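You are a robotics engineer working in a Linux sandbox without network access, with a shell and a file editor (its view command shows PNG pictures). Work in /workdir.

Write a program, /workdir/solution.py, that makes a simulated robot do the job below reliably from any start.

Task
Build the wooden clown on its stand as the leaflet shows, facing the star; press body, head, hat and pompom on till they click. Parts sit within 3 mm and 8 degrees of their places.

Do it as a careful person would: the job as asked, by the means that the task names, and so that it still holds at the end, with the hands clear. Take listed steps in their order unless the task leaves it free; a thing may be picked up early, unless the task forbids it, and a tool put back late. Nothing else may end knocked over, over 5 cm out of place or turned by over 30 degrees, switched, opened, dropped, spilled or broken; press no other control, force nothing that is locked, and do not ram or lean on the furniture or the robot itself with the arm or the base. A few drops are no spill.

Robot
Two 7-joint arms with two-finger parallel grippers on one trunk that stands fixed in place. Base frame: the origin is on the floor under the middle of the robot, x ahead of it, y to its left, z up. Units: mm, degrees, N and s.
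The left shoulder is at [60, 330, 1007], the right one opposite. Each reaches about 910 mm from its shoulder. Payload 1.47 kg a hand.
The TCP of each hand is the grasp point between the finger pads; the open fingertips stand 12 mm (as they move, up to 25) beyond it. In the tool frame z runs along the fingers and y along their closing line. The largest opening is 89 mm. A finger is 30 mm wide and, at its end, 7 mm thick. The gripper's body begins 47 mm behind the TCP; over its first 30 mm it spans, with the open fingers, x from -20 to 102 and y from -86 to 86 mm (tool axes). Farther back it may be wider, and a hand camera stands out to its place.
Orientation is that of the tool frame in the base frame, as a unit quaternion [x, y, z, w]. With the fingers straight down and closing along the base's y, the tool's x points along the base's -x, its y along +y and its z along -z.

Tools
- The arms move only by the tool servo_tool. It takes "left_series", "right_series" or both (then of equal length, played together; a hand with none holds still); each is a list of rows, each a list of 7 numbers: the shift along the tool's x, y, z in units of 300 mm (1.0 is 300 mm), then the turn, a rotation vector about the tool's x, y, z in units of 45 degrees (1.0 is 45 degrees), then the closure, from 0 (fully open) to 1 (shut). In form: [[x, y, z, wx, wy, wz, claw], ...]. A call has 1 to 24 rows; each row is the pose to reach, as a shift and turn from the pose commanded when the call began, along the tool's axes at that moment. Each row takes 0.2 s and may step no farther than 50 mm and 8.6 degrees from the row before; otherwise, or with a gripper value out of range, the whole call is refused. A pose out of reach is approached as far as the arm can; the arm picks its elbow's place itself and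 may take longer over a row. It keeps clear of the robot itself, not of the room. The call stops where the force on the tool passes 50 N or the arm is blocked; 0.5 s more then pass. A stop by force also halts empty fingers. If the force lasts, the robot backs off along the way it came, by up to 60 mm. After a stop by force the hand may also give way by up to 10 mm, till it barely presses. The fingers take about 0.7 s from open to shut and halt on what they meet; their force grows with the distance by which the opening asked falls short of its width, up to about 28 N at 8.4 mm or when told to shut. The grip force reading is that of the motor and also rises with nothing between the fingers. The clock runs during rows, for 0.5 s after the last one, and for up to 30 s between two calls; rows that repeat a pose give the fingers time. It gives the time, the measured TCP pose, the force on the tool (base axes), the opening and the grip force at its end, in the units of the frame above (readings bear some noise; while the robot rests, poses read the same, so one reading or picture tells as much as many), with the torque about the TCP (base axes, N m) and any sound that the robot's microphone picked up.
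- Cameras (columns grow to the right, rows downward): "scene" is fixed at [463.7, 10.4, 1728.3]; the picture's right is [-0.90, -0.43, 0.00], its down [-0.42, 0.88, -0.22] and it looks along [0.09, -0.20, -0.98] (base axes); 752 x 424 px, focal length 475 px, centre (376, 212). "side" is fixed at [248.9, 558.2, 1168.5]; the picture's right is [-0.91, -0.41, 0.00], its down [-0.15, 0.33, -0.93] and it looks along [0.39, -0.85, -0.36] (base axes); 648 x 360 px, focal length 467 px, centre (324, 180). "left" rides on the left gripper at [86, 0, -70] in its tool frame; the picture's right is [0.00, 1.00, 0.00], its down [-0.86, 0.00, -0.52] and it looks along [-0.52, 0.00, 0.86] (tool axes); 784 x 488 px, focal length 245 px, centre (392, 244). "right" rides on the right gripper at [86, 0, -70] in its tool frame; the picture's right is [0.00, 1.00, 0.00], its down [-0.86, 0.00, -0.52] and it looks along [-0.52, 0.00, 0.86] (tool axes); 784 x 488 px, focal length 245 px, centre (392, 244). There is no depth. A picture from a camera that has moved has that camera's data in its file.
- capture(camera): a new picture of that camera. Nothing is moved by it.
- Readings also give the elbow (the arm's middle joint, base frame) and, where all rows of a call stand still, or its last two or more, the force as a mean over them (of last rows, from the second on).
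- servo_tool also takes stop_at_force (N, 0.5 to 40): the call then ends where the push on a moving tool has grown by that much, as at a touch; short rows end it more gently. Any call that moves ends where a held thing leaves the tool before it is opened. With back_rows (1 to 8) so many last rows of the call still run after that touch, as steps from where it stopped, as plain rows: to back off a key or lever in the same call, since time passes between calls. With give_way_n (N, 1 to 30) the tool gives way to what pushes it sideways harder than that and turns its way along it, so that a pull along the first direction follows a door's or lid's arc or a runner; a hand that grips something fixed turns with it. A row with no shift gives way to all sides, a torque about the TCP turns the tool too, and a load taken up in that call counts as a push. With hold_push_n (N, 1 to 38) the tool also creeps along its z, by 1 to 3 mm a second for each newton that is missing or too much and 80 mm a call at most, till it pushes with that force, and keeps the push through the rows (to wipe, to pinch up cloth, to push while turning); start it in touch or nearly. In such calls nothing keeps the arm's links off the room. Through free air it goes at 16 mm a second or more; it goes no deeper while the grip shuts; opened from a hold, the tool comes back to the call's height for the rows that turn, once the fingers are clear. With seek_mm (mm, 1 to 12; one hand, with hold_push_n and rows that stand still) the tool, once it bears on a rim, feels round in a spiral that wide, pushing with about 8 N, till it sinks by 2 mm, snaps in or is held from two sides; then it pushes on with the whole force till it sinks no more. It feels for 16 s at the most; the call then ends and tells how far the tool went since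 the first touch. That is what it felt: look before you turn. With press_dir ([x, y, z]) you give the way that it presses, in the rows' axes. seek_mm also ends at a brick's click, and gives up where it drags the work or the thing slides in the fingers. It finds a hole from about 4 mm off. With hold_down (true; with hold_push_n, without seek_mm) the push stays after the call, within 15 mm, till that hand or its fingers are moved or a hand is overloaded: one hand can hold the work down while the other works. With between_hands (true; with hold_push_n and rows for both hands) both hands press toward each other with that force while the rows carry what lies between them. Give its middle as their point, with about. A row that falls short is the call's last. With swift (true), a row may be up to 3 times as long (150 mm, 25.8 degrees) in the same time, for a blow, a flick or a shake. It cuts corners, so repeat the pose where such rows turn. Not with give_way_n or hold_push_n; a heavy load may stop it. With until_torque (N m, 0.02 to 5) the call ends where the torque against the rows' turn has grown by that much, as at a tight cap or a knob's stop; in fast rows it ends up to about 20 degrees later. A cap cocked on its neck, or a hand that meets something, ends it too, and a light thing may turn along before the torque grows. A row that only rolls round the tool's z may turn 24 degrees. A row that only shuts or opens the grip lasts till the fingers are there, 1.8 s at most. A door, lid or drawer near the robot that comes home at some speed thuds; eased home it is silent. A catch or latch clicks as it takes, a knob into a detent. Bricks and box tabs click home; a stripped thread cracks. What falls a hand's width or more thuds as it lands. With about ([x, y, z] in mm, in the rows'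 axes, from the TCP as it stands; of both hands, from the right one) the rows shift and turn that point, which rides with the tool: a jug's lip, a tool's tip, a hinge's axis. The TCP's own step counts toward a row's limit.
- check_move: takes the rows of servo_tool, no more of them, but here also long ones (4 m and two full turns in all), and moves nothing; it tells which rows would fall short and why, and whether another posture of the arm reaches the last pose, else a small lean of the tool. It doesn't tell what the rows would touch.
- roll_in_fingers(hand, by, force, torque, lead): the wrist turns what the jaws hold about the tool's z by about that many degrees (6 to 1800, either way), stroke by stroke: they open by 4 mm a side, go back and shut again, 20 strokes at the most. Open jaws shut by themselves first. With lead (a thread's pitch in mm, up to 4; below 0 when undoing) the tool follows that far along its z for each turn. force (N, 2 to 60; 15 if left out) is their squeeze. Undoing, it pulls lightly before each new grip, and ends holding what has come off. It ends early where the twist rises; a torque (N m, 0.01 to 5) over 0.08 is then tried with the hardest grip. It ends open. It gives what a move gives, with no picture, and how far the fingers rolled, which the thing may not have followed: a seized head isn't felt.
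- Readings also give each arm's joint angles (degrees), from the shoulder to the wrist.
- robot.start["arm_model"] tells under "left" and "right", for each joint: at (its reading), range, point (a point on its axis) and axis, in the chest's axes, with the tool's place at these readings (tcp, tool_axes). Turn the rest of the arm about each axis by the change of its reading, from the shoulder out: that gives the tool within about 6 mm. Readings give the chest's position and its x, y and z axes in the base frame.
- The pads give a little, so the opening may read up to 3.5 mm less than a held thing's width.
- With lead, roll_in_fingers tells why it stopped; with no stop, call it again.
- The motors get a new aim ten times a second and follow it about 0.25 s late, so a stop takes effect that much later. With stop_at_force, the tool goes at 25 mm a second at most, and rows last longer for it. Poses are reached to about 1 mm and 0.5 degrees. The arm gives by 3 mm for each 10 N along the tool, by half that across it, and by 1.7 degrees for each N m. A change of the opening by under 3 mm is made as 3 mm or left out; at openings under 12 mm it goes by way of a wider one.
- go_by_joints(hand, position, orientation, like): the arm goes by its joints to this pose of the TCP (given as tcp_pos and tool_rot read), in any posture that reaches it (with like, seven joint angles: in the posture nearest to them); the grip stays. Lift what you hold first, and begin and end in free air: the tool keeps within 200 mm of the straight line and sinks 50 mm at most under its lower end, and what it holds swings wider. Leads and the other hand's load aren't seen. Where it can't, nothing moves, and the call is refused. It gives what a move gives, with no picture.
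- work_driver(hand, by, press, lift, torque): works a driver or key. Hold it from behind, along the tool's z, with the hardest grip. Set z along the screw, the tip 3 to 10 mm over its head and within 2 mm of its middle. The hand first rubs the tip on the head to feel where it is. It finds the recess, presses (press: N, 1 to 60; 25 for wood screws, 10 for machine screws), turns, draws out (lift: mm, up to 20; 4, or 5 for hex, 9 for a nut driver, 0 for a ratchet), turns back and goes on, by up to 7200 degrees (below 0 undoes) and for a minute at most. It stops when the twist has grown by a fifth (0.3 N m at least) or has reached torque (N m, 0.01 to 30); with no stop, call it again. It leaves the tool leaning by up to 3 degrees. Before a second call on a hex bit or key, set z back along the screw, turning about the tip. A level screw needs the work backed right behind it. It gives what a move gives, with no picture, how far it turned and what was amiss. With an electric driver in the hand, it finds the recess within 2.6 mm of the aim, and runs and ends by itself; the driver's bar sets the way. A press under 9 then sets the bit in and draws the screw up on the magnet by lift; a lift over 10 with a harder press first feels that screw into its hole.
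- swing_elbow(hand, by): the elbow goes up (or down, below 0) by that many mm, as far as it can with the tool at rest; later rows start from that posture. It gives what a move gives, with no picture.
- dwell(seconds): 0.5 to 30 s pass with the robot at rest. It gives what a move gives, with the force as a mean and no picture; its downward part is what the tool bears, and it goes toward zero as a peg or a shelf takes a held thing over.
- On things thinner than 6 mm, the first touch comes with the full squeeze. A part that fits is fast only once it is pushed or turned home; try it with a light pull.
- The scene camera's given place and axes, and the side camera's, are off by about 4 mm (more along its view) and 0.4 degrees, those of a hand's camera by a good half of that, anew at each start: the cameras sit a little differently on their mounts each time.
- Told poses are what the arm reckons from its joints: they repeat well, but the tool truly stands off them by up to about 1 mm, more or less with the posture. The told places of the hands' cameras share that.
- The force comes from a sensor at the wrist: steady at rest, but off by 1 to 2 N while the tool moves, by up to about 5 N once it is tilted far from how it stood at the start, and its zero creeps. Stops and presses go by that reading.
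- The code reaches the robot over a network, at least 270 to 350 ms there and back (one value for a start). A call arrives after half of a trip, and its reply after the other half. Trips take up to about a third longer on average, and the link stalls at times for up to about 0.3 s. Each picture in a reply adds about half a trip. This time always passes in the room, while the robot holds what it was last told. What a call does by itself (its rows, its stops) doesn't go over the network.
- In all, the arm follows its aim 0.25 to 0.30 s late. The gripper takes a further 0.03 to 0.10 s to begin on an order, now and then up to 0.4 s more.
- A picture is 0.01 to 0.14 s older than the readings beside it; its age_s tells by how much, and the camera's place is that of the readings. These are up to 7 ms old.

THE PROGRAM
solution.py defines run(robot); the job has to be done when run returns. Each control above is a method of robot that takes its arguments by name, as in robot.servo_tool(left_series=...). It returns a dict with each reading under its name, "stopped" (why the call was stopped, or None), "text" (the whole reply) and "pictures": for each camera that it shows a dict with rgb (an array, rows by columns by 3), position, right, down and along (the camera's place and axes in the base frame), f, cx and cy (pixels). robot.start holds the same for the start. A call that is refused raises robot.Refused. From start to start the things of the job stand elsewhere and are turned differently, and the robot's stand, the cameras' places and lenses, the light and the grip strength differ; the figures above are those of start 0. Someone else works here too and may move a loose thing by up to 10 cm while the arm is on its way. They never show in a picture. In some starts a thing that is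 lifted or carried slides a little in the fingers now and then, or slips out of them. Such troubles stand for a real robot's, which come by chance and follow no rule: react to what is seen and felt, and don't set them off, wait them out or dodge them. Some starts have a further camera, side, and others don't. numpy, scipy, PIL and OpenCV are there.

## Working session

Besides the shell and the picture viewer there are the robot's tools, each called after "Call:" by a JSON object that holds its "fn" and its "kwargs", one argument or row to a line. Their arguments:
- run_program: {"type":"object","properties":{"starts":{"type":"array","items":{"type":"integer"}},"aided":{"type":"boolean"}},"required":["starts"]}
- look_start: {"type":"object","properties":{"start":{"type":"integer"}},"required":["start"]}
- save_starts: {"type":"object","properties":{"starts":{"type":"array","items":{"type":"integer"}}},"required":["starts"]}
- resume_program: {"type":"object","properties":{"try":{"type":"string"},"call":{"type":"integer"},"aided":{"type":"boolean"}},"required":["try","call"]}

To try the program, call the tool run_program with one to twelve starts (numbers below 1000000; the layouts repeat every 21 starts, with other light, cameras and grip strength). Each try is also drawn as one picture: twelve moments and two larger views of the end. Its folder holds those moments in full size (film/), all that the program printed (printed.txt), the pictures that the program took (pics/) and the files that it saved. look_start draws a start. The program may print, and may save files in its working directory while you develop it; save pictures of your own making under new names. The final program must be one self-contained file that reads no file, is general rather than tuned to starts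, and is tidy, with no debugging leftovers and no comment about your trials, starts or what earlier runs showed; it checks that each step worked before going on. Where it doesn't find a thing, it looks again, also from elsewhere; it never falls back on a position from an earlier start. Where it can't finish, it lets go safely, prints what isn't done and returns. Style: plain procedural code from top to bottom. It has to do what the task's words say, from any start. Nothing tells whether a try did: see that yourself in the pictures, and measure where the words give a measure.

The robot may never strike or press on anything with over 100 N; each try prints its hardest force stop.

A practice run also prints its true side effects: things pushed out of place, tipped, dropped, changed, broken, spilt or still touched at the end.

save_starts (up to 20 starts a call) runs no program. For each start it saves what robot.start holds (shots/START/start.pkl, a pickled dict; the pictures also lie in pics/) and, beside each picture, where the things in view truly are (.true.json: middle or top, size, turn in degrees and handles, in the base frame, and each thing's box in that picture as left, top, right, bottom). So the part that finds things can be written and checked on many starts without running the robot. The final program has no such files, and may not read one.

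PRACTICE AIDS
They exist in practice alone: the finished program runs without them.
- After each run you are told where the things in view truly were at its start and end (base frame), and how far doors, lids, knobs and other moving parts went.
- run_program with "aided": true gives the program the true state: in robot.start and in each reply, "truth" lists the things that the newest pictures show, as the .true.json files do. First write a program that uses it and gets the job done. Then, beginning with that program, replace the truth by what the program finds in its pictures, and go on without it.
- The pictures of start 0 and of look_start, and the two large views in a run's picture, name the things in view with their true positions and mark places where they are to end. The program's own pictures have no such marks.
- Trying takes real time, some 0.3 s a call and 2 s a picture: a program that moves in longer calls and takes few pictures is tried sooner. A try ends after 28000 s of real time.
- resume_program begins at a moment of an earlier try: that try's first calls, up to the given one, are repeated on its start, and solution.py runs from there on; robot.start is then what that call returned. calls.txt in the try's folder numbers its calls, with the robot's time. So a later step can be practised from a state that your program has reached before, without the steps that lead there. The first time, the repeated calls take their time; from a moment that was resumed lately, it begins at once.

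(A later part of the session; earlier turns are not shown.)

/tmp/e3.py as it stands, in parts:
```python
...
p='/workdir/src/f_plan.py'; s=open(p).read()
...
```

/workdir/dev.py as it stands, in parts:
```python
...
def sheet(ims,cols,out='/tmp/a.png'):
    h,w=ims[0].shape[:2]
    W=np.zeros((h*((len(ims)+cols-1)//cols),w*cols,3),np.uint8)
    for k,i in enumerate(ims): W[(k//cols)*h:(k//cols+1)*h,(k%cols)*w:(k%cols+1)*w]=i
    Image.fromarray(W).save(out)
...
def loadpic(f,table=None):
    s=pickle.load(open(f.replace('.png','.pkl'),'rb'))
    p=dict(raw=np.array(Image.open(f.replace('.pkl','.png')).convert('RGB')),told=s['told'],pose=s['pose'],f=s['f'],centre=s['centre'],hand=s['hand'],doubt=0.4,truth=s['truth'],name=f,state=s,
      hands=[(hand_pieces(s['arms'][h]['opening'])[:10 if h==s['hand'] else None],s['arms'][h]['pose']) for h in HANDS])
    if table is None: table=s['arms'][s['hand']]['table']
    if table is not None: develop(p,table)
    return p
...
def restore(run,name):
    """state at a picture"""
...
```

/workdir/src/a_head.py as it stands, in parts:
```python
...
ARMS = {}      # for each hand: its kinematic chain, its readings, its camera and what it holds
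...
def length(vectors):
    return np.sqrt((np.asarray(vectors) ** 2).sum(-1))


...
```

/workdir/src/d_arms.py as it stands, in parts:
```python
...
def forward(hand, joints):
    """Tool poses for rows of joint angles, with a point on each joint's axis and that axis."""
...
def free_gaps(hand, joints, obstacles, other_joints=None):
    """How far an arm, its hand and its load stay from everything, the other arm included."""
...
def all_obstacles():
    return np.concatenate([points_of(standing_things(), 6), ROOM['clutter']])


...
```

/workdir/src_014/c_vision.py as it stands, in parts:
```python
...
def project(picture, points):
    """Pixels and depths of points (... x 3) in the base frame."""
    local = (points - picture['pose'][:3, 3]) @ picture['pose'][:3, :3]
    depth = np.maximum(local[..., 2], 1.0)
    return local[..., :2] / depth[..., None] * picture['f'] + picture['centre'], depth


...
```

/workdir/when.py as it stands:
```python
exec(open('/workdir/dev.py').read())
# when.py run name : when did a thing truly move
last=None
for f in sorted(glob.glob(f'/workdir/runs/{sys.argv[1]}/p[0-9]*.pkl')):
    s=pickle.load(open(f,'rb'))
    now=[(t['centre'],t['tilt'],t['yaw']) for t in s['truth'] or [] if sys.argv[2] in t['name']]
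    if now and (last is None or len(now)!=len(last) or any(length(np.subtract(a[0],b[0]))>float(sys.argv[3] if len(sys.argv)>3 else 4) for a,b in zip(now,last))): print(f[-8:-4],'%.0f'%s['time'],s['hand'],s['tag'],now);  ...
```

View /tmp/a.png

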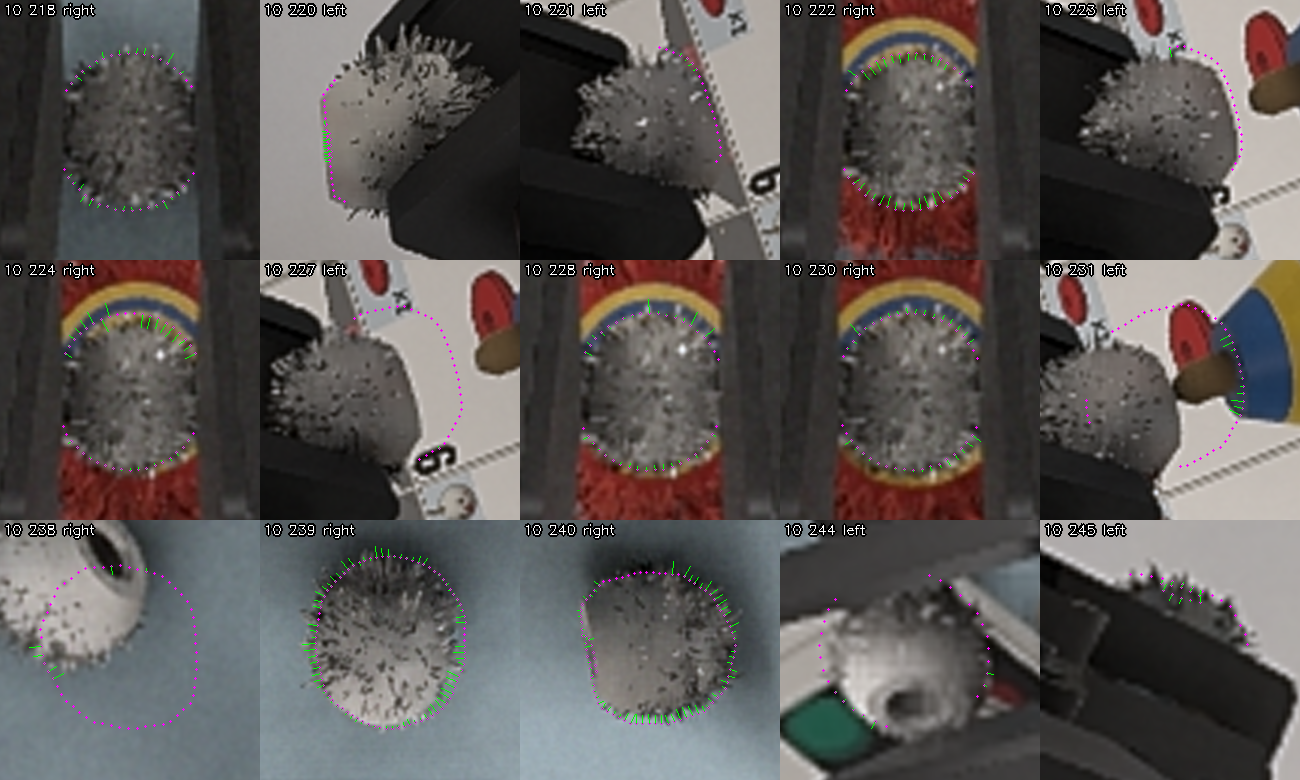

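```bash
cd /workdir && for s in 0 1 2 3 4 5 6 7 8 9 10 12; do echo "--- $s"; grep -E "SETBACK|HEARD thud|left the tool" runs/015_start$s/log.txt | sed -E 's/\|[0-9]+//; s/SETBACK //; s/  +/ /g' | cut -c1-110 | awk '{k=$0; sub(/^\[[0-9]+\] /,"",k); if (k==p) {n++} else {if (n>0) print "   (x" n+1 ")"; n=0; print}; p=k} END {if (n>0) print "   (x" n+1 ")"}' | head -24; done
```

```text
--- 0
[691] the arm has slid in the fingers
   (x2)
[1342] the balloon missed its peg
--- 1
[612] no free way for the right arm
[1134] no hand gets at the head
   (x22)
--- 2
--- 3
[178] the shoe has slid in the fingers
   (x2)
[1201] the head has slid in the fingers
[1523] the pompom has slid in the fingers
[1661] the pompom missed its peg
[1708] glide right [ 695. -113.3 947.3] err [ -1.1 -1.6 -10.5] F [ 1. -0.4 -0.3] w 0.0 stopped in row 2 (right
[1711] the pompom slipped out of the right hand
[1719] hop right [ 508.2 -109.1 892.4] q [ 9. 33. -2. 92. 40. 91. -82.] dq [-13. 17. 5. -14. 42. -0. -41.] sto
[1722] STOPPED heard: thud | stopped (right hand): the held thing left the tool; the commanded pose is now the
[1722] the right arm was stopped on its way
[1850] no hand gets at the pompom
   (x16)
--- 4
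[410] the stand is not where it was
[758] the arm is nowhere to be seen
[815] no hand gets at the arm
   (x21)
--- 5
[663] no hand gets at the arm
   (x3)
--- 6
[1183] no free way for the right arm
[1655] the pompom missed its peg
--- 7
[161] glide right [621.6 -56.6 845.8] err [-0.4 -0.5 -0.6] F [-0.5 0.2 -0.1] w 0.0 stopped in row 1 (right han
[164] the shoe slipped out of the right hand
[689] the body has slid in the fingers
[1148] the head has slid in the fingers
--- 8
[126] the shoe is not where it was
[873] hop left [690.1 -5.4 892.7] q [ 26. 35. 2. 92. 5. 26. -70.] dq [-1. -0. 1. 0. 0. 0. -1.] stopped (left h
[876] the arm slipped out of the left hand
[943] no hand gets at the arm
   (x21)
--- 9
[487] the bead is not where it was
--- 10
[397] the bead has slid in the fingers
   (x2)
[874] the left hand got no hold of the arm
[949] the arm has slid in the fingers
[990] the left hand got no hold of the arm
[1676] the pompom missed its peg
[1711] the pompom has slid in the fingers
[1855] the pompom missed its peg
   (x3)
[2168] the pompom is not seen in the right hand
[2249] glide right [ 554.9 -165. 790.7] err [ -1.7 0.2 -19.3] F [ 0.2 0.5 -0.5] w 0.0 stopped in row 3 (right 
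[2252] the pompom slipped out of the right hand
[2352] the pompom missed its peg
   (x6)
--- 12
[211] hop right [762.2 -17.2 965.1] q [ 20. 40. 6. 74. -14. 34. 73.] dq [ -1. 4. -1. -2. 7. -0. -23.] stopped 
[214] the shoe slipped out of the right hand
[273] no hand gets at the shoe
   (x5)
[567] the shoe is not where it was
[716] the shoe is nowhere to be seen
   (x2)
```

```bash
cd /workdir && ./lg 015_start4 0 | head -60 | cut -c1-150; ./py when.py 015_start4 "clown arm" 5; ./py when.py 015_start4 "doll stand" 3
```

```text
[85|36] == shoe pick right tilt 29 
[129|36] == shoe mount right tilt 29 
[173|41] SEAT shoe side 0.6 height 0.1 tilt 1.4 spin 0.5 None TRUE [-14.9 -9.9 21. ] tilt 0 yaw -1
[173|42] == shoe pick right tilt 0 
[196|43] == shoe mount right tilt 0 
[240|47] SEAT shoe side 0.4 height -0.2 tilt 0.8 spin 2.0 None TRUE [15.5 -9.9 21. ] tilt 0 yaw 1
[240|50] == frill pick right tilt 60 
[271|52] == frill mount right tilt 60 
[302|55] SEAT frill side 0.8 height 2.2 tilt 0.7 spin 0.0 sits askew TRUE [15.1 0.1 31. ] tilt 0 yaw 0
[323|57] SEAT frill side 0.4 height 0.0 tilt 1.7 spin 0.0 None TRUE [15.1 0.1 31. ] tilt 0 yaw 0
[323|60] == frill pick right tilt 15 
[340|61] == frill mount right tilt 15 
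[378|65] SEAT frill side 0.2 height -0.2 tilt 0.5 spin 0.0 None TRUE [-14. -1. 31.] tilt 0 yaw 86
[378|68] == bead pick right tilt 15 
[392|68] HEARD thud
[393|68] HEARD thud
[403|69] == bead mount right tilt 15 
[410|69] SETBACK the stand is not where it was
[437|74] found again stand [601.4 -30.5 750. ] score 1.15 <err [-0.5 -0.6 -0.5] tilt 0/0 yaw 0>
[437|75] == bead mount right tilt 15 
[493|81] SEAT bead side 0.6 height 0.0 tilt 1.6 spin 0.0 None TRUE [-15. -0.5 47. ] tilt 0 yaw -84
[493|83] == bead pick left tilt 15 
[516|84] == bead mount left tilt 15 
[560|92] SEAT bead side 0.4 height 0.1 tilt 0.7 spin 0.0 None TRUE [16. 0.6 47. ] tilt 0 yaw 131
[560|92] == body pick right tilt 15 
[582|93] == body mount right tilt 75 
[625|97] HEARD snap
[625|97] pressed F [-0.9 -0.3 10.8] moved [-0.2 -0.6 -1.1] asked [-1.1 -1. -8.8] CLICK
[630|98] SEAT body side 0.2 height 0.4 tilt 0.2 spin -0.4 None TRUE [ 0. 0. 97.] tilt 0 yaw 0
[758|109] SETBACK the arm is nowhere to be seen
[815|116] found again arm [760. 45.5 746.6] score 1.60 <err [-1.2 -2. -1.3] tilt 128/126 yaw 1>
[815|118] SETBACK no hand gets at the arm
[815|119] SETBACK no hand gets at the arm
[838|124] SETBACK no hand gets at the arm
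[838|126] SETBACK no hand gets at the arm
[838|128] SETBACK no hand gets at the arm
[838|129] SETBACK no hand gets at the arm
[838|130] SETBACK no hand gets at the arm
[838|131] SETBACK no hand gets at the arm
[838|133] SETBACK no hand gets at the arm
[838|135] SETBACK no hand gets at the arm
[838|137] SETBACK no hand gets at the arm
[838|138] SETBACK no hand gets at the arm
[838|139] SETBACK no hand gets at the arm
[838|140] SETBACK no hand gets at the arm
[838|142] SETBACK no hand gets at the arm
[838|144] SETBACK no hand gets at the arm
[838|146] SETBACK no hand gets at the arm
[838|147] SETBACK no hand gets at the arm
[838|148] SETBACK no hand gets at the arm
[838|149] SETBACK no hand gets at the arm
[838|151] SETBACK no hand gets at the arm
p001 13 right  [([759.0, 50.0, 750.0], 126, -176.0), ([636.0, -38.0, 750.0], 126, 73.0)]
p062 395 right bead pick [([759.0, 50.0, 750.0], 126, -176.0), ([100.0, 91.0, 152.0], 162, 89.0)]
p001 13 right  [([698.0, -105.0, 777.0], 0, 173.0)]
p062 395 right bead pick [([599.0, 65.0, 771.0], 112, -175.0)]
p064 410 right bead mount [([602.0, -30.0, 777.0], 0, 178.0)]
```

```bash
cd /workdir && ./lg 015_start4 2 378 412 | cut -c1-230; ls runs/015_start4 | grep -v "^p[0-9]"; cat runs/015_start4/calls.txt | awk '$2>376 && $2<400' | head; grep -n "38[0-9]\.\|39[0-9]\." runs/015_start4/calls.txt | head -20 | cut -c1-200
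```

```text
[378|65] glide right [ 704.7 -106.9 840.3] err [-0.2 -0.1 -0.4] F [ 0.1 -0.1 -0.5] w 34.0 
[378|65] picture p060 right frill mount
[378|65] picture p061 left frill mount
[378|65] fitted frill 0.57/95 <err [0.6 0.4 0.2] tilt 0/0 yaw 0> stand 0.93/351 <err [-0.4 1.3 0.2] tilt 0/0 yaw 0> spread [0.4 0.4 0.8 1.9 1.9 7.4]
[378|65] hanging support 0.62 against 0.57 <err [-0.2 0.3 -0.3] tilt 14/0 yaw 0>
[378|65] SEAT frill side 0.2 height -0.2 tilt 0.5 spin 0.0 None TRUE [-14. -1. 31.] size [26.0, 26.0, 8.0] tilt 0 yaw 86
[378|68] plan bead right total 1.9 first 0.9 grips 104 14
[378|68] == bead pick right tilt 15 width 25.6
[378|68] route left by [0, np.int32(58), np.int32(85), np.int32(1)] of 198 tries 10
[385|68] hop left [491.2 -11.6 838.7] q [ 51. 16. -10. 130. 47. 11. -56.] dq [-2. -0. 2. 0. -0. -1. -0.] None
[387|68] hop left [518.9 280.2 929.3] q [ 20. -10. -17. 140. 18. 32. -24.] dq [-1. 0. 1. -0. 1. 0. -1.] None
[389|68] hop left [ 420. 380. 1080.] q [ -9. -39. -1. 139. 3. 60. -11.] dq [ 1. -0. -0. 0. -0. -0. 0.] None
[392|68] HEARD thud
[392|68] hop right [559.4 151. 813.7] q [ 42. 44. 2. 84. 5. 38. -19.] dq [-1. 0. 1. -0. -1. 0. 1.] None
[393|68] HEARD thud
[395|68] glide right [559.3 151.1 814. ] err [ 0. -0.1 0. ] F [ 0.1 0. -0.1] w 48.1 
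[395|68] picture p062 right bead pick
[395|68] still there? bead support 0.67 of 156 moved [-0.1 0.4 0. ] [-0. 0. -0.2] <err [-1.1 0.5 -0.1] tilt 0/0 yaw 0>
[397|68] glide right [560.9 154.2 801.9] err [ 0. 0.1 -0.2] F [-0.1 0.1 -0.3] w 48.1 
[399|68] glide right [565.3 161.3 770.3] err [-0. -0.1 0.1] F [ 0.3 -0.1 0. ] w 48.1 
[401|68] glide right [565.4 160.6 770.2] err [ 0.1 -0.7 -0.1] F [ 0.1 0.1 -0.2] w 25.6 
[401|68] gripped bead opening 25.6 of 25.6
[403|68] glide right [565.6 160.8 804.9] err [ 0.2 0.2 -0.3] F [ 0.1 0. -0.5] w 25.6 
[403|69] picture p063 right bead pick
[403|69] rival score 1.42 support 0.72 against 1.42 0.73 <err [-0.9 0.1 -0.1] tilt 2/0 yaw 0>
[403|69] hold bead 1 support 0.73 of 230 score 1.42 shift [-0.1 0. -0.5] turn [-0. -0.7 -0. ] <err [-0.7 0.4 0.1] tilt 1/0 yaw 0> 
[403|69] == bead mount right tilt 15 width 25.6
[403|69] route right by [0, np.int32(3), np.int32(1)] of 202 tries 1
[406|69] hop right [ 707. -102. 898.8] q [23. 36. -2. 82. -8. 49. 33.] dq [ 0. 0. -0. -1. 0. 0. -0.] None
[408|69] hop right [ 707. -102. 858.8] q [23. 39. -3. 84. -8. 44. 34.] dq [ 0. -0. -0. -0. 0. 0. -0.] None
[410|69] picture p064 right bead mount
[410|69] still there? stand support 0.03 of 90 moved [-0.2 -0.2 -0. ] [-0. 0. 1.3] <err [ 95.4 -70.9 0.2] tilt 0/0 yaw -4>
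[410|69] SETBACK the stand is not where it was
calls.txt
film
film.png
log.txt
pics
printed.txt
solution.py
220 376.7 s servo_tool
221 378.5 s servo_tool
222 378.8 s capture
223 379.4 s capture
224 384.9 s go_by_joints
225 387.4 s go_by_joints
226 389.1 s go_by_joints
227 390.4 s dwell
228 392.0 s go_by_joints
229 393.3 s dwell
224:224 384.9 s go_by_joints
225:225 387.4 s go_by_joints
226:226 389.1 s go_by_joints
227:227 390.4 s dwell
228:228 392.0 s go_by_joints
229:229 393.3 s dwell
230:230 394.9 s servo_tool
231:231 395.2 s capture
232:232 396.7 s servo_tool
233:233 398.9 s servo_tool
```

```bash
cd /workdir && cat > /tmp/v.py <<'E'
from dev import *
ims=[np.array(Image.open(f'runs/015_start4/p{n:03d}.png').convert('RGB')) for n in (60,61,62,64)]
sheet([cv2.resize(i,(628,390)) for i in ims],2)
for n in (61,62,63,64):
    s=pickle.load(open(f'runs/015_start4/p{n:03d}.pkl','rb'))
    print(n,[(t['name'],t['centre'],t['tilt']) for t in s['truth'] if t['name'] in ('doll stand','clown arm','clown shoe','ankle frill')])
s=restore('015_start4','p061')
print(ARMS['right']['joints'],ARMS['right']['opening'],ARMS['right']['pose'])
goal=np.array([42,44,2,84,5,38,-19.])
way=np.linspace(ARMS['right']['joints'],goal,30)
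ARMS['left']['joints']=ARMS['left']['parked']
print(forward('right',way)[0][:8,:3,3]); print(free_gaps('right',way,all_obstacles()))
E
cp /tmp/v.py v.py; ./py v.py
```

```text
61 [('doll stand', [698.0, -102.0, 777.0], 0), ('clown shoe', [684.0, -90.0, 760.0], 0), ('ankle frill', [712.0, -103.0, 771.0], 0), ('clown arm', [759.0, 50.0, 750.0], 126), ('clown shoe', [714.0, -94.0, 760.0], 0), ('ankle frill', [683.0, -100.0, 771.0], 0), ('clown arm', [636.0, -38.0, 750.0], 126)]
62 [('doll stand', [599.0, 65.0, 771.0], 112), ('clown shoe', [582.0, 46.0, 767.0], 115), ('ankle frill', [614.0, 68.0, 769.0], 106), ('clown arm', [759.0, 50.0, 750.0], 126), ('clown shoe', [609.0, 47.0, 769.0], 112), ('ankle frill', [583.0, 67.0, 769.0], 120), ('clown arm', [100.0, 91.0, 152.0], 162)]
63 [('doll stand', [599.0, 65.0, 771.0], 112), ('clown shoe', [582.0, 46.0, 767.0], 115), ('ankle frill', [614.0, 68.0, 769.0], 106), ('clown arm', [759.0, 50.0, 750.0], 126), ('clown shoe', [609.0, 47.0, 769.0], 112), ('ankle frill', [583.0, 67.0, 769.0], 120), ('clown arm', [100.0, 91.0, 152.0], 162)]
64 [('doll stand', [602.0, -30.0, 777.0], 0), ('clown shoe', [586.0, -19.0, 760.0], 0), ('ankle frill', [616.0, -31.0, 771.0], 0), ('clown arm', [759.0, 50.0, 750.0], 126), ('clown shoe', [620.0, -21.0, 760.0], 0), ('ankle frill', [587.0, -29.0, 771.0], 0), ('clown arm', [100.0, 91.0, 152.0], 162)]
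[ 15.2  38.4   3.5  89.2   4.6  36.7 -22.8] 34.0 [[   0.76    0.6     0.23  704.85]
 [   0.58   -0.8     0.16 -106.39]
 [   0.28    0.01   -0.96  840.66]
 [   0.      0.      0.      1.  ]]
[[ 704.95 -107.41  840.67]
 [ 701.85  -97.43  839.68]
 [ 698.59  -87.5   838.69]
 [ 695.17  -77.62  837.69]
 [ 691.6   -67.78  836.69]
 [ 687.88  -57.99  835.7 ]
 [ 684.    -48.26  834.69]
 [ 679.96  -38.58  833.69]]
[ 2.55  5.71  1.84  3.71  9.4  17.44 21.84 25.4  29.63 30.91 33.68 38.93 40.53 40.82 37.09 34.56 33.84 32.62 31.83 31.24 30.22 29.63 28.39 27.6  26.76 25.85 25.22 26.3  25.4  23.54]
```

View /tmp/a.png

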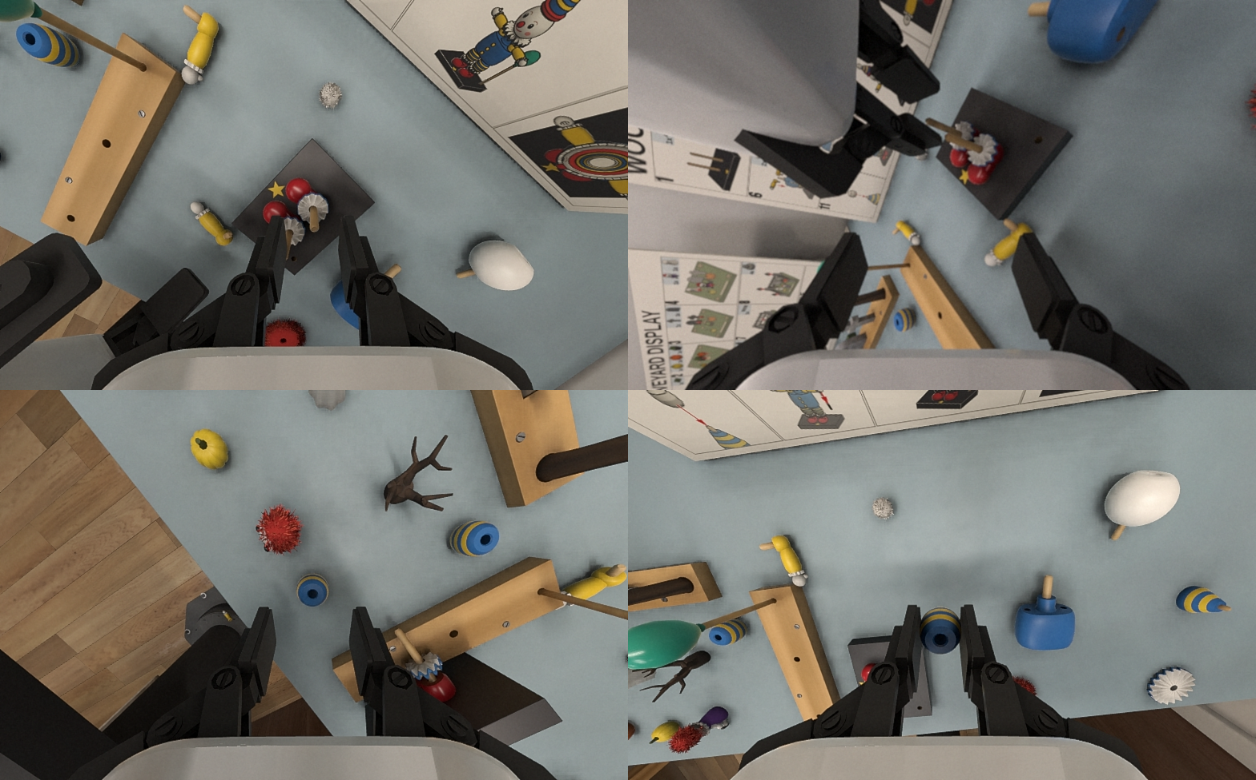

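```bash
cd /workdir && ./lg 015_start3 2 1490 1725 | grep -v "candidate\|rival\|route\|picture\|watch" | cut -c1-200
```

```text
[1490|280] glide right [ 732. -344.9 783.5] err [0.6 0.8 0. ] F [ 1.2 1.7 -0.4] w 39.6 
[1492|280] glide right [ 753.4 -364.6 766.4] err [ 0.3 -0.4 -0.6] F [ 1.5 1.5 -1.2] w 39.6 
[1494|280] glide right [ 753.2 -364.8 766.5] err [-0.2 -0.2 0.1] F [ 1.4 1.2 -0.9] w 17.2 
[1494|280] gripped pompom opening 17.2 of 17.0
[1496|280] glide right [ 752.9 -364.7 801. ] err [-0.3 0.1 -0.5] F [ 1.4 1.5 -1.2] w 17.2 
[1496|280] hold pompom 1 support 0.62 of 38 score 0.84 shift [ 0.4 -0. 0.2] turn [ 0. -0. 0.] <err [-0.2 0.1 0.7] tilt 0/0 yaw 0> 
[1496|280] == pompom mount right tilt 60 width 17.0
[1500|281] hop right [ 733.1 -207.8 926.3] q [ 32. 27. -24. 103. 18. 20. -2.] dq [ 1. 0. -1. 0. 0. -0. -0.] None
[1503|281] hop right [ 692.1 -101. 1073.1] q [ -2. 24. 9. 87. 63. 62. -99.] dq [ 1. 0. -1. -0. 0. 1. -0.] None
[1505|281] hop right [ 692.1 -101. 983.1] q [ -2. 29. 10. 93. 67. 57. -109.] dq [ 1. -0. -1. -0. 0. 0. 0.] None
[1506|281] still there? stand support 0.48 of 8 moved [-0.6 -0.4 0. ] [-0. 0. 0.1] <err [-0.3 -0.5 -0.4] tilt 0/0 yaw -0>
[1511|282] hop left [631.9 -46. 920.1] q [ 18. 28. 12. 102. 76. 28. -67.] dq [-1. 0. 1. -0. -1. -0. 0.] None
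[1516|283] hop left [ 753.2 266. 1006. ] q [ 25. 21. -18. 109. 34. 1. -66.] dq [ 0. 0. -0. -1. 3. 0. -2.] None
[1518|283] hop left [671.2 -16.3 948.3] q [ 80. 43. -54. 112. 9. -11. -65.] dq [ 0. 0. 1. -0. 4. -0. -4.] None
[1519|283] hold pompom 3 support 0.66 of 91 score 1.05 shift [ 0.4 0.3 -0.1] turn [0. 0.1 0.1] <err [-0.1 0.9 0.6] tilt 0/0 yaw 0> 
[1519|283] fitted pompom 0.67/89 <err [-0.2 0.9 0.6] tilt 0/0 yaw 0> stand 0.84/182 <err [ 0.4 -0.3 -0.4] tilt 0/0 yaw -0> hat 0.89/609 <err [ 0.1 0.1 -0.3] tilt 1/1 yaw 0> spread [0.3 0.3 0.5 1.2 1.2
[1519|283] line up: shift [ 0.3 0.2 -11. ] swing 0.2
[1522|283] glide right [ 692.2 -101.5 972.3] err [ 0.1 -0.5 -0.4] F [ 0.7 0.7 -0.5] w 17.2 
[1523|283] glide right [692.5 -99.7 973.1] err [0.4 1.3 0.4] F [ 0.7 0.6 -0.5] w 17.2 
[1523|284] hold pompom 2 support 0.62 of 36 score 1.09 shift [ 6.3 0.3 -5.7] turn [ 1.3 -66.7 0.3] <err [-0.4 -0.6 7.4] tilt 67/1 yaw 0> LOOSE SLID 
[1523|284] SETBACK the pompom has slid in the fingers
[1549|305] hop left [ 420. 380. 1080.] q [ -9. -39. -1. 139. 3. 60. -11.] dq [ 0. -0. -0. 0. -0. -0. 0.] None
[1554|307] hop right [ 636.1 -53. 1025.8] q [ 7. 17. 9. 99. 52. 51. -54.] dq [ 1. -0. -1. -0. -0. 0. 0.] None
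[1557|307] hop right [ 579.8 -21.3 1086. ] q [ 15. 4. 9. 105. 36. 46. 3.] dq [ 2. 0. -2. -0. 0. 0. -0.] None
[1559|307] hop right [ 557.1 -179.3 804. ] q [ 17. 22. -0. 117. -0. 41. 81.] dq [ 0. -0. -0. 0. -0. -0. 0.] None
[1563|307] glide right [ 557.2 -178.6 768.6] err [0.1 0.7 1.6] F [ 0.9 0.4 -0.4] w 17.2 stopped in row 8 (right hand): the force on the tool changed by as much as was asked; the 
[1565|307] glide right [ 556.9 -178.7 768.7] err [-0.2 0.6 1.7] F [0.7 0.4 0. ] w 17.2 stopped in row 1 (right hand): the force on the tool changed by as much as was asked; the 
[1566|307] glide right [ 557. -178.6 768.7] err [0.1 0.1 0. ] F [ 1. 0.6 -0.6] w 25.5 
[1569|307] glide right [ 557. -178.6 813.3] err [-0.3 -0. -0.4] F [ 1.2 0.5 -0.6] w 25.5 
[1571|308] hop right [ 512. -192.1 853.3] q [ 17. 10. -0. 125. 0. 46. 81.] dq [ 0. -0. -0. 0. 0. -0. 0.] None
[1574|308] hop right [ 518.4 -242.3 845.4] q [ 12. 2. -2. 144. -75. 16. 17.] dq [ 3. 0. -3. 0. 1. 0. -1.] None
[1578|308] hop right [ 512. -192.1 853.3] q [ 17. 10. -0. 125. 0. 46. 81.] dq [-1. -0. 1. -0. 0. 0. 0.] None
[1580|308] hop right [ 548. -152.8 840.8] q [ 10. 23. 3. 109. 22. 57. 96.] dq [ 2. 0. -2. -0. 1. 0. -0.] None
[1584|309] hop right [ 517.9 -143. 852.5] q [24. 30. -1. 94. -4. 79. 49.] dq [-0. 0. 0. -0. -0. -0. -0.] None
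[1586|311] found again pompom [ 552.4 -167.3 748.5] score 1.78 <err [-0.4 -0.2 -0.2] tilt 75/54 yaw 0>
[1590|311] hop right [ 527.9 -355.4 798.7] q [ 13. 26. -8. 113. -21. 60. 17.] dq [-1. 0. 1. -0. -0. 0. -0.] None
[1593|311] hop right [ 559.6 -189.5 823.4] q [ 32. 16. -5. 132. -94. 39. -32.] dq [-1. 0. 1. -0. -0. 0. 0.] None
[1597|312] hop right [ 532.9 -228. 830.8] q [ 24. 13. -2. 129. -47. 42. 25.] dq [ 2. -0. -2. 0. 1. -0. -0.] None
[1600|312] hop right [ 512. -192.1 853.3] q [ 17. 10. -0. 125. 0. 46. 81.] dq [ 5. 0. -5. -0. 1. 0. -0.] None
[1602|312] hop right [ 562.1 -141.8 829.5] q [ -3. 25. 7. 119. 69. 54. 75.] dq [ 1. 0. -1. -0. 0. 0. -0.] None
[1603|313] inspected pompom score 1.66 <err [-0.6 0.3 -0.1] tilt 81/54 yaw 0>
[1603|314] plan pompom right total 3.0 first 1.5 grips 104 25
[1603|314] == pompom pick right tilt 9 width 17.0
[1609|315] hop right [ 528.7 -121.3 841.4] q [ 5. 21. 3. 119. 58. 57. 18.] dq [-0. 0. 0. -0. -0. 0. -0.] None
[1611|315] hop right [ 496. -111.1 852.8] q [ 11. 18. 0. 119. 47. 60. -40.] dq [-2. -0. 2. 0. -0. -0. 0.] None
[1613|315] hop right [ 552.6 -169. 816. ] q [ 13. 21. 3. 117. 13. 42. -94.] dq [-2. 0. 2. -0. -1. 0. 0.] None
[1616|315] glide right [ 552.7 -168.9 816. ] err [0. 0.1 0. ] F [ 0.8 0.4 -0.4] w 38.7 
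[1616|315] still there? pompom support 0.90 of 44 moved [0.3 0.4 0. ] [ 0. -0. 1.] <err [-0.3 0.7 -0.1] tilt 81/54 yaw 0>
[1618|315] glide right [ 552.8 -167.7 804.1] err [ 0.4 -1. -0.1] F [ 1. 0.4 -0.4] w 38.7 
[1620|315] glide right [ 551.7 -160.8 770.7] err [ 0.2 0.6 -0.9] F [ 1.1 0.4 -0.3] w 38.7 
[1621|315] glide right [ 551.8 -160.7 772.4] err [0.1 0.1 0.7] F [ 1. 0.6 -0.5] w 38.7 
[1623|315] glide right [ 551.8 -160.7 772.4] err [0. 0. 0.] F [ 1. 0.7 -0.5] w 17.2 
[1623|315] gripped pompom opening 17.2 of 17.0
[1624|315] glide right [ 551. -160.8 807.5] err [-0.8 -0.1 0.1] F [ 0.6 0.6 -0.5] w 17.2 
[1624|315] hold pompom 1 support 0.55 of 37 score 0.84 shift [-0.9 0.1 -0.3] turn [0. 0. 0.] <err [-1.1 0.9 -0.5] tilt 81/54 yaw 0> 
[1624|315] == pompom mount right tilt 90 width 17.0
[1628|315] hop right [ 629.4 -76.2 1002.1] q [ 11. 24. -2. 89. 50. 70. -106.] dq [-2. 0. 2. -0. -1. -0. 0.] None
[1629|315] hop right [ 695.8 -110.9 975.1] q [ -3. 49. -0. 76. 88. 93. -124.] dq [-2. 0. 2. 0. -1. -1. -0.] None
[1631|316] still there? stand support 0.00 of 0 moved [0. 0. 0.] [0. 0. 0.] <err [ 0.4 -0.3 -0.4] tilt 0/0 yaw -0>
[1634|316] hop left [514.1 278.6 878.1] q [ -7. -2. 15. 139. -11. 32. 2.] dq [ 1. 0. -1. 0. 0. -0. -0.] None
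[1637|316] hop left [619.5 -78.3 913.9] q [ -3. 39. 35. 114. -30. -21. 63.] dq [-0. 0. 0. -0. -1. 0. 1.] None
[1641|317] hop left [626.3 37.5 878.4] q [ 7. 25. 16. 116. -54. 3. 44.] dq [ 2. -1. -3. 1. 4. -1. -3.] None
[1643|317] hop left [663.2 233.4 966.2] q [ 17. 10. -4. 119. -78. 27. 23.] dq [-4. -0. 4. -0. -1. 0. 0.] None
[1646|317] hop left [667.6 -14.6 965.3] q [ 44. 25. -11. 101. -89. 29. -1.] dq [-1. -0. 1. -0. -1. 0. 0.] None
[1647|317] hold pompom 3 support 0.32 of 112 score 0.57 shift [-0.2 0.1 -0.1] turn [ 0. -0.1 -0. ] <err [-0.9 0.5 -0.1] tilt 0/131 yaw 0> 
[1647|317] fitted pompom 0.30/113 <err [-0.7 0.5 -0.3] tilt 1/131 yaw 0> stand 0.81/114 <err [ 0.3 -0.5 -0.4] tilt 0/0 yaw -0> hat 0.91/684 <err [ 0.1 -0.2 -0.3] tilt 1/1 yaw 0> spread [0.4 0.5 0.5 1.
[1647|317] line up: shift [-0. 0.2 -9.2] swing 0.4
[1650|317] glide right [ 695.2 -110.6 965.8] err [-0.4 0.6 0.2] F [ 0.8 0.5 -0.5] w 17.2 
[1651|317] glide right [ 696.3 -111.6 965.8] err [ 0.7 -0.4 0.2] F [ 0.9 0.3 -0.7] w 17.2 
[1651|318] hold pompom 2 support 0.33 of 82 score 0.58 shift [-0.1 0.2 -0.1] turn [-0. 0. 0.] <err [-0.2 0. -0.8] tilt 0/131 yaw 0> 
[1651|318] fitted pompom 0.29/82 <err [-0.1 0.2 -1. ] tilt 0/131 yaw 0> stand 0.72/20 <err [ 0.3 -0.6 -0.4] tilt 0/0 yaw -0> hat 0.88/405 <err [ 0.1 -0.3 -0.2] tilt 1/1 yaw 0> spread [0.4 0.7 0.8 1.2 
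[1651|318] line up: shift [-0.6 0.5 0.5] swing 0.4
[1653|318] glide right [ 695.3 -110.7 965.8] err [-0.1 0.6 -0.2] F [ 0.7 0.5 -0.9] w 17.2 
[1654|318] glide right [ 696.4 -111.6 966.3] err [ 1. -0.3 0.3] F [ 0.9 0.7 -0.6] w 17.2 
[1656|318] glide right [ 695.1 -111. 961.9] err [-0.3 0.3 6.9] F [1.1 0.3 0. ] w 17.2 stopped in row 7 (right hand): the force on the tool changed by as much as was asked; the 
[1658|318] glide right [ 695.1 -110.8 961.8] err [-0.3 0.5 6.8] F [0.7 0.7 0. ] w 17.2 stopped in row 4 (right hand): the force on the tool changed by as much as was asked; the 
[1658|318] hold pompom 2 support 0.45 of 78 score 0.75 shift [-0. 0.1 -0.6] turn [0. 0.1 0. ] <err [ 0.2 0.7 -0.7] tilt 0/131 yaw 0> 
[1658|318] fitted pompom 0.44/78 <err [ 0.4 0.4 -0.5] tilt 0/131 yaw 0> stand 0.74/20 <err [-0.7 -0.4 -0.4] tilt 0/0 yaw -0> hat 0.89/388 <err [-0.7 0.4 -0.3] tilt 1/1 yaw 0> spread [0.4 0.6 0.6 1.2 1
[1658|318] descended pompom side 1.1 height 6.9 of 0 tilt 0.2 spin 0.0 hand [-0.2 0.5 6.8] F [0.7 0.7 0. ]
[1661|318] glide right [ 695.3 -110.8 975.6] err [ 0.1 -0. -0.4] F [ 1. 0.4 -0.9] w 17.2 
[1661|318] SETBACK the pompom missed its peg
[1661|318] plan pompom right total 1.3 first 0.0 grips 105 1
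[1661|318] == pompom mount right tilt 90 width 17.0
[1664|318] hop left [ 604.1 299.7 1068.7] q [ 17. -7. -5. 120. -43. 45. -6.] dq [-0. 0. 0. -0. -0. 0. 0.] None
[1667|318] hop left [ 420. 380. 1080.] q [ -9. -39. -1. 139. 3. 60. -11.] dq [ 0. -0. -0. 0. -0. -0. 0.] None
[1669|319] hop right [ 695.3 -109.7 975.8] q [ -3. 49. 0. 77. 88. 93. -125.] dq [-2. 0. 3. -0. -2. -1. 0.] None
[1670|319] still there? stand support 0.00 of 0 moved [0. 0. 0.] [0. 0. 0.] <err [-0.7 -0.4 -0.4] tilt 0/0 yaw -0>
[1674|319] hop left [609.3 -79. 941. ] q [ 16. 25. 25. 108. 51. 6. 13.] dq [ 2. -0. -2. -0. 1. 1. -1.] None
[1679|320] hop left [625. 132.2 919. ] q [ 36. 12. -14. 127. 34. 4. -41.] dq [-2. -0. 2. 0. 1. -0. -1.] None
[1681|320] hop left [675.6 -27.2 964.3] q [ 73. 50. -38. 105. 47. -37. -93.] dq [ 1. 0. -1. 0. -1. 1. 1.] None
[1682|320] hold pompom 3 support 0.26 of 111 score 0.56 shift [-0.5 0. 1.6] turn [-0. -0.1 -0.1] <err [ 0.4 1.2 -1.7] tilt 1/131 yaw 0> 
[1686|321] fitted pompom 0.26/116 <err [ 0.7 1.3 -1.8] tilt 0/131 yaw 0> stand 0.87/132 <err [-0.6 -0.8 -0.3] tilt 0/0 yaw -0> hat 0.91/672 <err [ 0.3 -0. -0. ] tilt 1/1 yaw 0> spread [0.4 0.5 0.5 1.2
[1686|321] line up: shift [-0.3 -2.3 -8.5] swing 0.1
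[1687|321] glide right [ 695.2 -112.2 966.8] err [-0.2 -0.4 -0.3] F [ 0.8 0.3 -0.7] w 17.2 
[1688|321] glide right [ 695.2 -112.1 967.2] err [-0.2 -0.3 0.1] F [ 1.1 0.4 -0.6] w 17.2 
[1688|321] hold pompom 2 support 0.33 of 80 score 0.66 shift [-0.7 0.1 0.5] turn [-0. 0. -0.] <err [ 0.4 2.4 -1.9] tilt 0/131 yaw 0> 
[1688|321] fitted pompom 0.35/83 <err [ 0.5 3. -2.6] tilt 0/131 yaw 0> stand 0.88/40 <err [-0.3 -0.6 -0.3] tilt 0/0 yaw -0> hat 0.91/400 <err [0.3 0.1 0.2] tilt 1/1 yaw 0> spread [0.4 0.6 0.6 1.2 1.2 
[1688|321] line up: shift [ 0.1 -0.9 1.6] swing 0.4
[1691|321] glide right [ 695.2 -112. 969.6] err [-0.1 0.9 0.8] F [ 1.2 0.3 -0.9] w 17.2 
[1692|321] glide right [ 695. -113.4 968.3] err [-0.3 -0.5 -0.5] F [ 0.7 0.2 -0.6] w 17.2 
[1695|321] glide right [ 695.5 -113. 961.5] err [0.2 0.3 3.7] F [1.2 0.2 0.1] w 17.2 stopped in row 8 (right hand): the force on the tool changed by as much as was asked; the 
[1696|321] glide right [ 695.6 -113. 961.4] err [0.3 0.3 3.6] F [0.9 0.2 0.3] w 17.2 stopped in row 3 (right hand): the force on the tool changed by as much as was asked; the 
[1698|321] glide right [ 695.2 -112.9 961.3] err [-0.1 0.4 3.5] F [ 0.4 -0.2 5.1] w 17.2 
[1699|321] glide right [ 695. -112.8 961.4] err [-0.1 -0.2 -2.7] F [ 0.7 -0.3 2. ] w 17.2 
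[1699|321] hold pompom 2 support 0.47 of 81 score 0.83 shift [-0.6 0. 0.7] turn [-0. 0. -0.] <err [ 0.3 2.9 -4.1] tilt 0/131 yaw 0> 
[1699|322] fitted pompom 0.47/84 <err [ 0.4 3.4 -4.6] tilt 0/131 yaw 0> stand 0.88/40 <err [-0.2 -0.8 -0.3] tilt 0/0 yaw -0> hat 0.91/347 <err [ 0.1 -0.6 0.3] tilt 1/1 yaw 0> spread [0.4 0.6 0.5 1.2 1
[1699|322] descended pompom side 0.9 height 2.2 of 0 tilt 0.2 spin 0.0 hand [-0.4 0.5 3.6] F [ 0.7 -0.3 2. ]
[1701|322] glide right [ 695.1 -112.6 961.3] err [0.2 0.1 2.2] F [ 0.7 -0.5 4.2] w 17.2 
[1703|322] glide right [ 695.1 -112.9 961.2] err [ 0. -0.2 2.1] F [1. 0.3 6.4] w 17.2 
[1704|322] glide right [ 695.9 -112. 961.3] err [0.7 0.7 2.3] F [ 0.8 -0.2 8.6] w 17.2 
[1705|322] glide right [ 696.2 -112. 961.1] err [ 0.3 -0. 2. ] F [ 0.7 0. 10.7] w 17.2 
[1706|322] glide right [ 696.1 -111.6 960. ] err [-0.1 0.3 1.1] F [ 0.7 -0.7 11.4] w 16.7 
[1708|322] glide right [ 695. -113.3 947.3] err [ -1.1 -1.6 -10.5] F [ 1. -0.4 -0.3] w 0.0 stopped in row 2 (right hand): the held thing left the tool; the commanded pose is now the
[1711|322] SETBACK the pompom slipped out of the right hand
[1713|322] hop left [ 663.1 205.4 1007.2] q [ 32. 6. -20. 122. 25. 12. -51.] dq [-1. -0. 1. 0. -1. -0. 1.] None
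[1716|322] hop left [ 420. 380. 1080.] q [ -9. -39. -1. 139. 3. 60. -11.] dq [ 1. -0. -0. 0. -0. -0. 0.] None
[1719|322] HEARD thud
[1719|322] hop right [ 508.2 -109.1 892.4] q [ 9. 33. -2. 92. 40. 91. -82.] dq [-13. 17. 5. -14. 42. -0. -41.] stopped (right hand): the held thing left the tool; the commanded pose is now the measure
[1722|322] HEARD thud, thud
[1722|322] STOPPED heard: thud | stopped (right hand): the held thing left the tool; the commanded pose is now the measured one [ 678.2 -105.5 941.7] [ 508.2 -109.1 892.4]
[1722|322] SETBACK the right arm was stopped on its way
[1724|323] hop right [ 649.2 -136.3 1008.3] q [ 20. 13. -9. 104. 38. 46. -102.] dq [-1. -0. 1. -0. -0. -0. 0.] None
```

```bash
cd /workdir && cat > pom.py <<'E'
from dev import *
# collect close pompom pictures
rows=[]
for run in sorted(glob.glob('runs/01[345]_start*')):
    for f in sorted(glob.glob(run+'/p[0-9]*.pkl')):
        s=pickle.load(open(f,'rb'))
        if 'pompom' not in s['tag']: continue
        t=[t for t in s['truth'] or [] if t['name']=='pompom']
        if not t: continue
        d=length(np.array(t[0]['centre'])-s['pose'][:3,3])
        rows.append((run[5:],int(f[-7:-4]),s['hand'],s['tag'],round(d),t[0]['tilt'],t[0]['centre'],t[0]['size'],any(v is not None for v in s['loads'].values())))
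pickle.dump(rows,open('/tmp/pom.pkl','wb'))
from collections import Counter
print(len(rows),Counter((r[0],r[5]) for r in rows if not r[8]))
print(set(tuple(r[7]) for r in rows if r[5]==0))
E
./py pom.py
```

```text
262 Counter({('015_start10', 108): 20, ('015_start3', 108): 19, ('015_start10', 107): 7, ('015_start3', 54): 6, ('015_start10', 147): 4, ('015_start5', 0): 3, ('015_start6', 0): 3, ('015_start0', 1): 2, ('015_start2', 2): 2, ('015_start9', 1): 2, ('015_start0', 0): 1, ('015_start10', 0): 1, ('015_start2', 0): 1, ('015_start3', 0): 1, ('015_start9', 0): 1})
{(17.0, 17.0, 16.0)}
```

```bash
cd /workdir && cat > v.py <<'E'
from dev import *
rows=pickle.load(open('/tmp/pom.pkl','rb'))
sel=[r for r in rows if r[4]<150]
free=[r for r in sel if not r[8]]; held=[r for r in sel if r[8] and r[2]=='left']
ims=[]
for r in free[::2][:24]+held[::3][:16]:
    p=loadpic(f'runs/{r[0]}/p{r[1]:03d}.png')
    uv,d=project(p,np.array(r[6])); rad=13*p['f']/d; size=160; k=size/2/rad
    A=np.array([[1/k,0,uv[0]-rad-.5+.5/k],[0,1/k,uv[1]-rad-.5+.5/k]])
    im=np.clip(cv2.warpAffine(p['rgb']*[1.05,1.15,1.2],A,(size,size),flags=cv2.INTER_CUBIC|cv2.WARP_INVERSE_MAP),0,255).astype(np.uint8)
    lab='%s %d t%d d%d'%(r[0][9:],r[1],r[5],r[4]); cv2.putText(im,lab,(3,14),0,0.45,(0,0,0),3); cv2.putText(im,lab,(3,14),0,0.45,(255,255,255),1)
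    ims.append(im)
sheet(ims,8)
E
./py v.py
```

```text
(no output)
```

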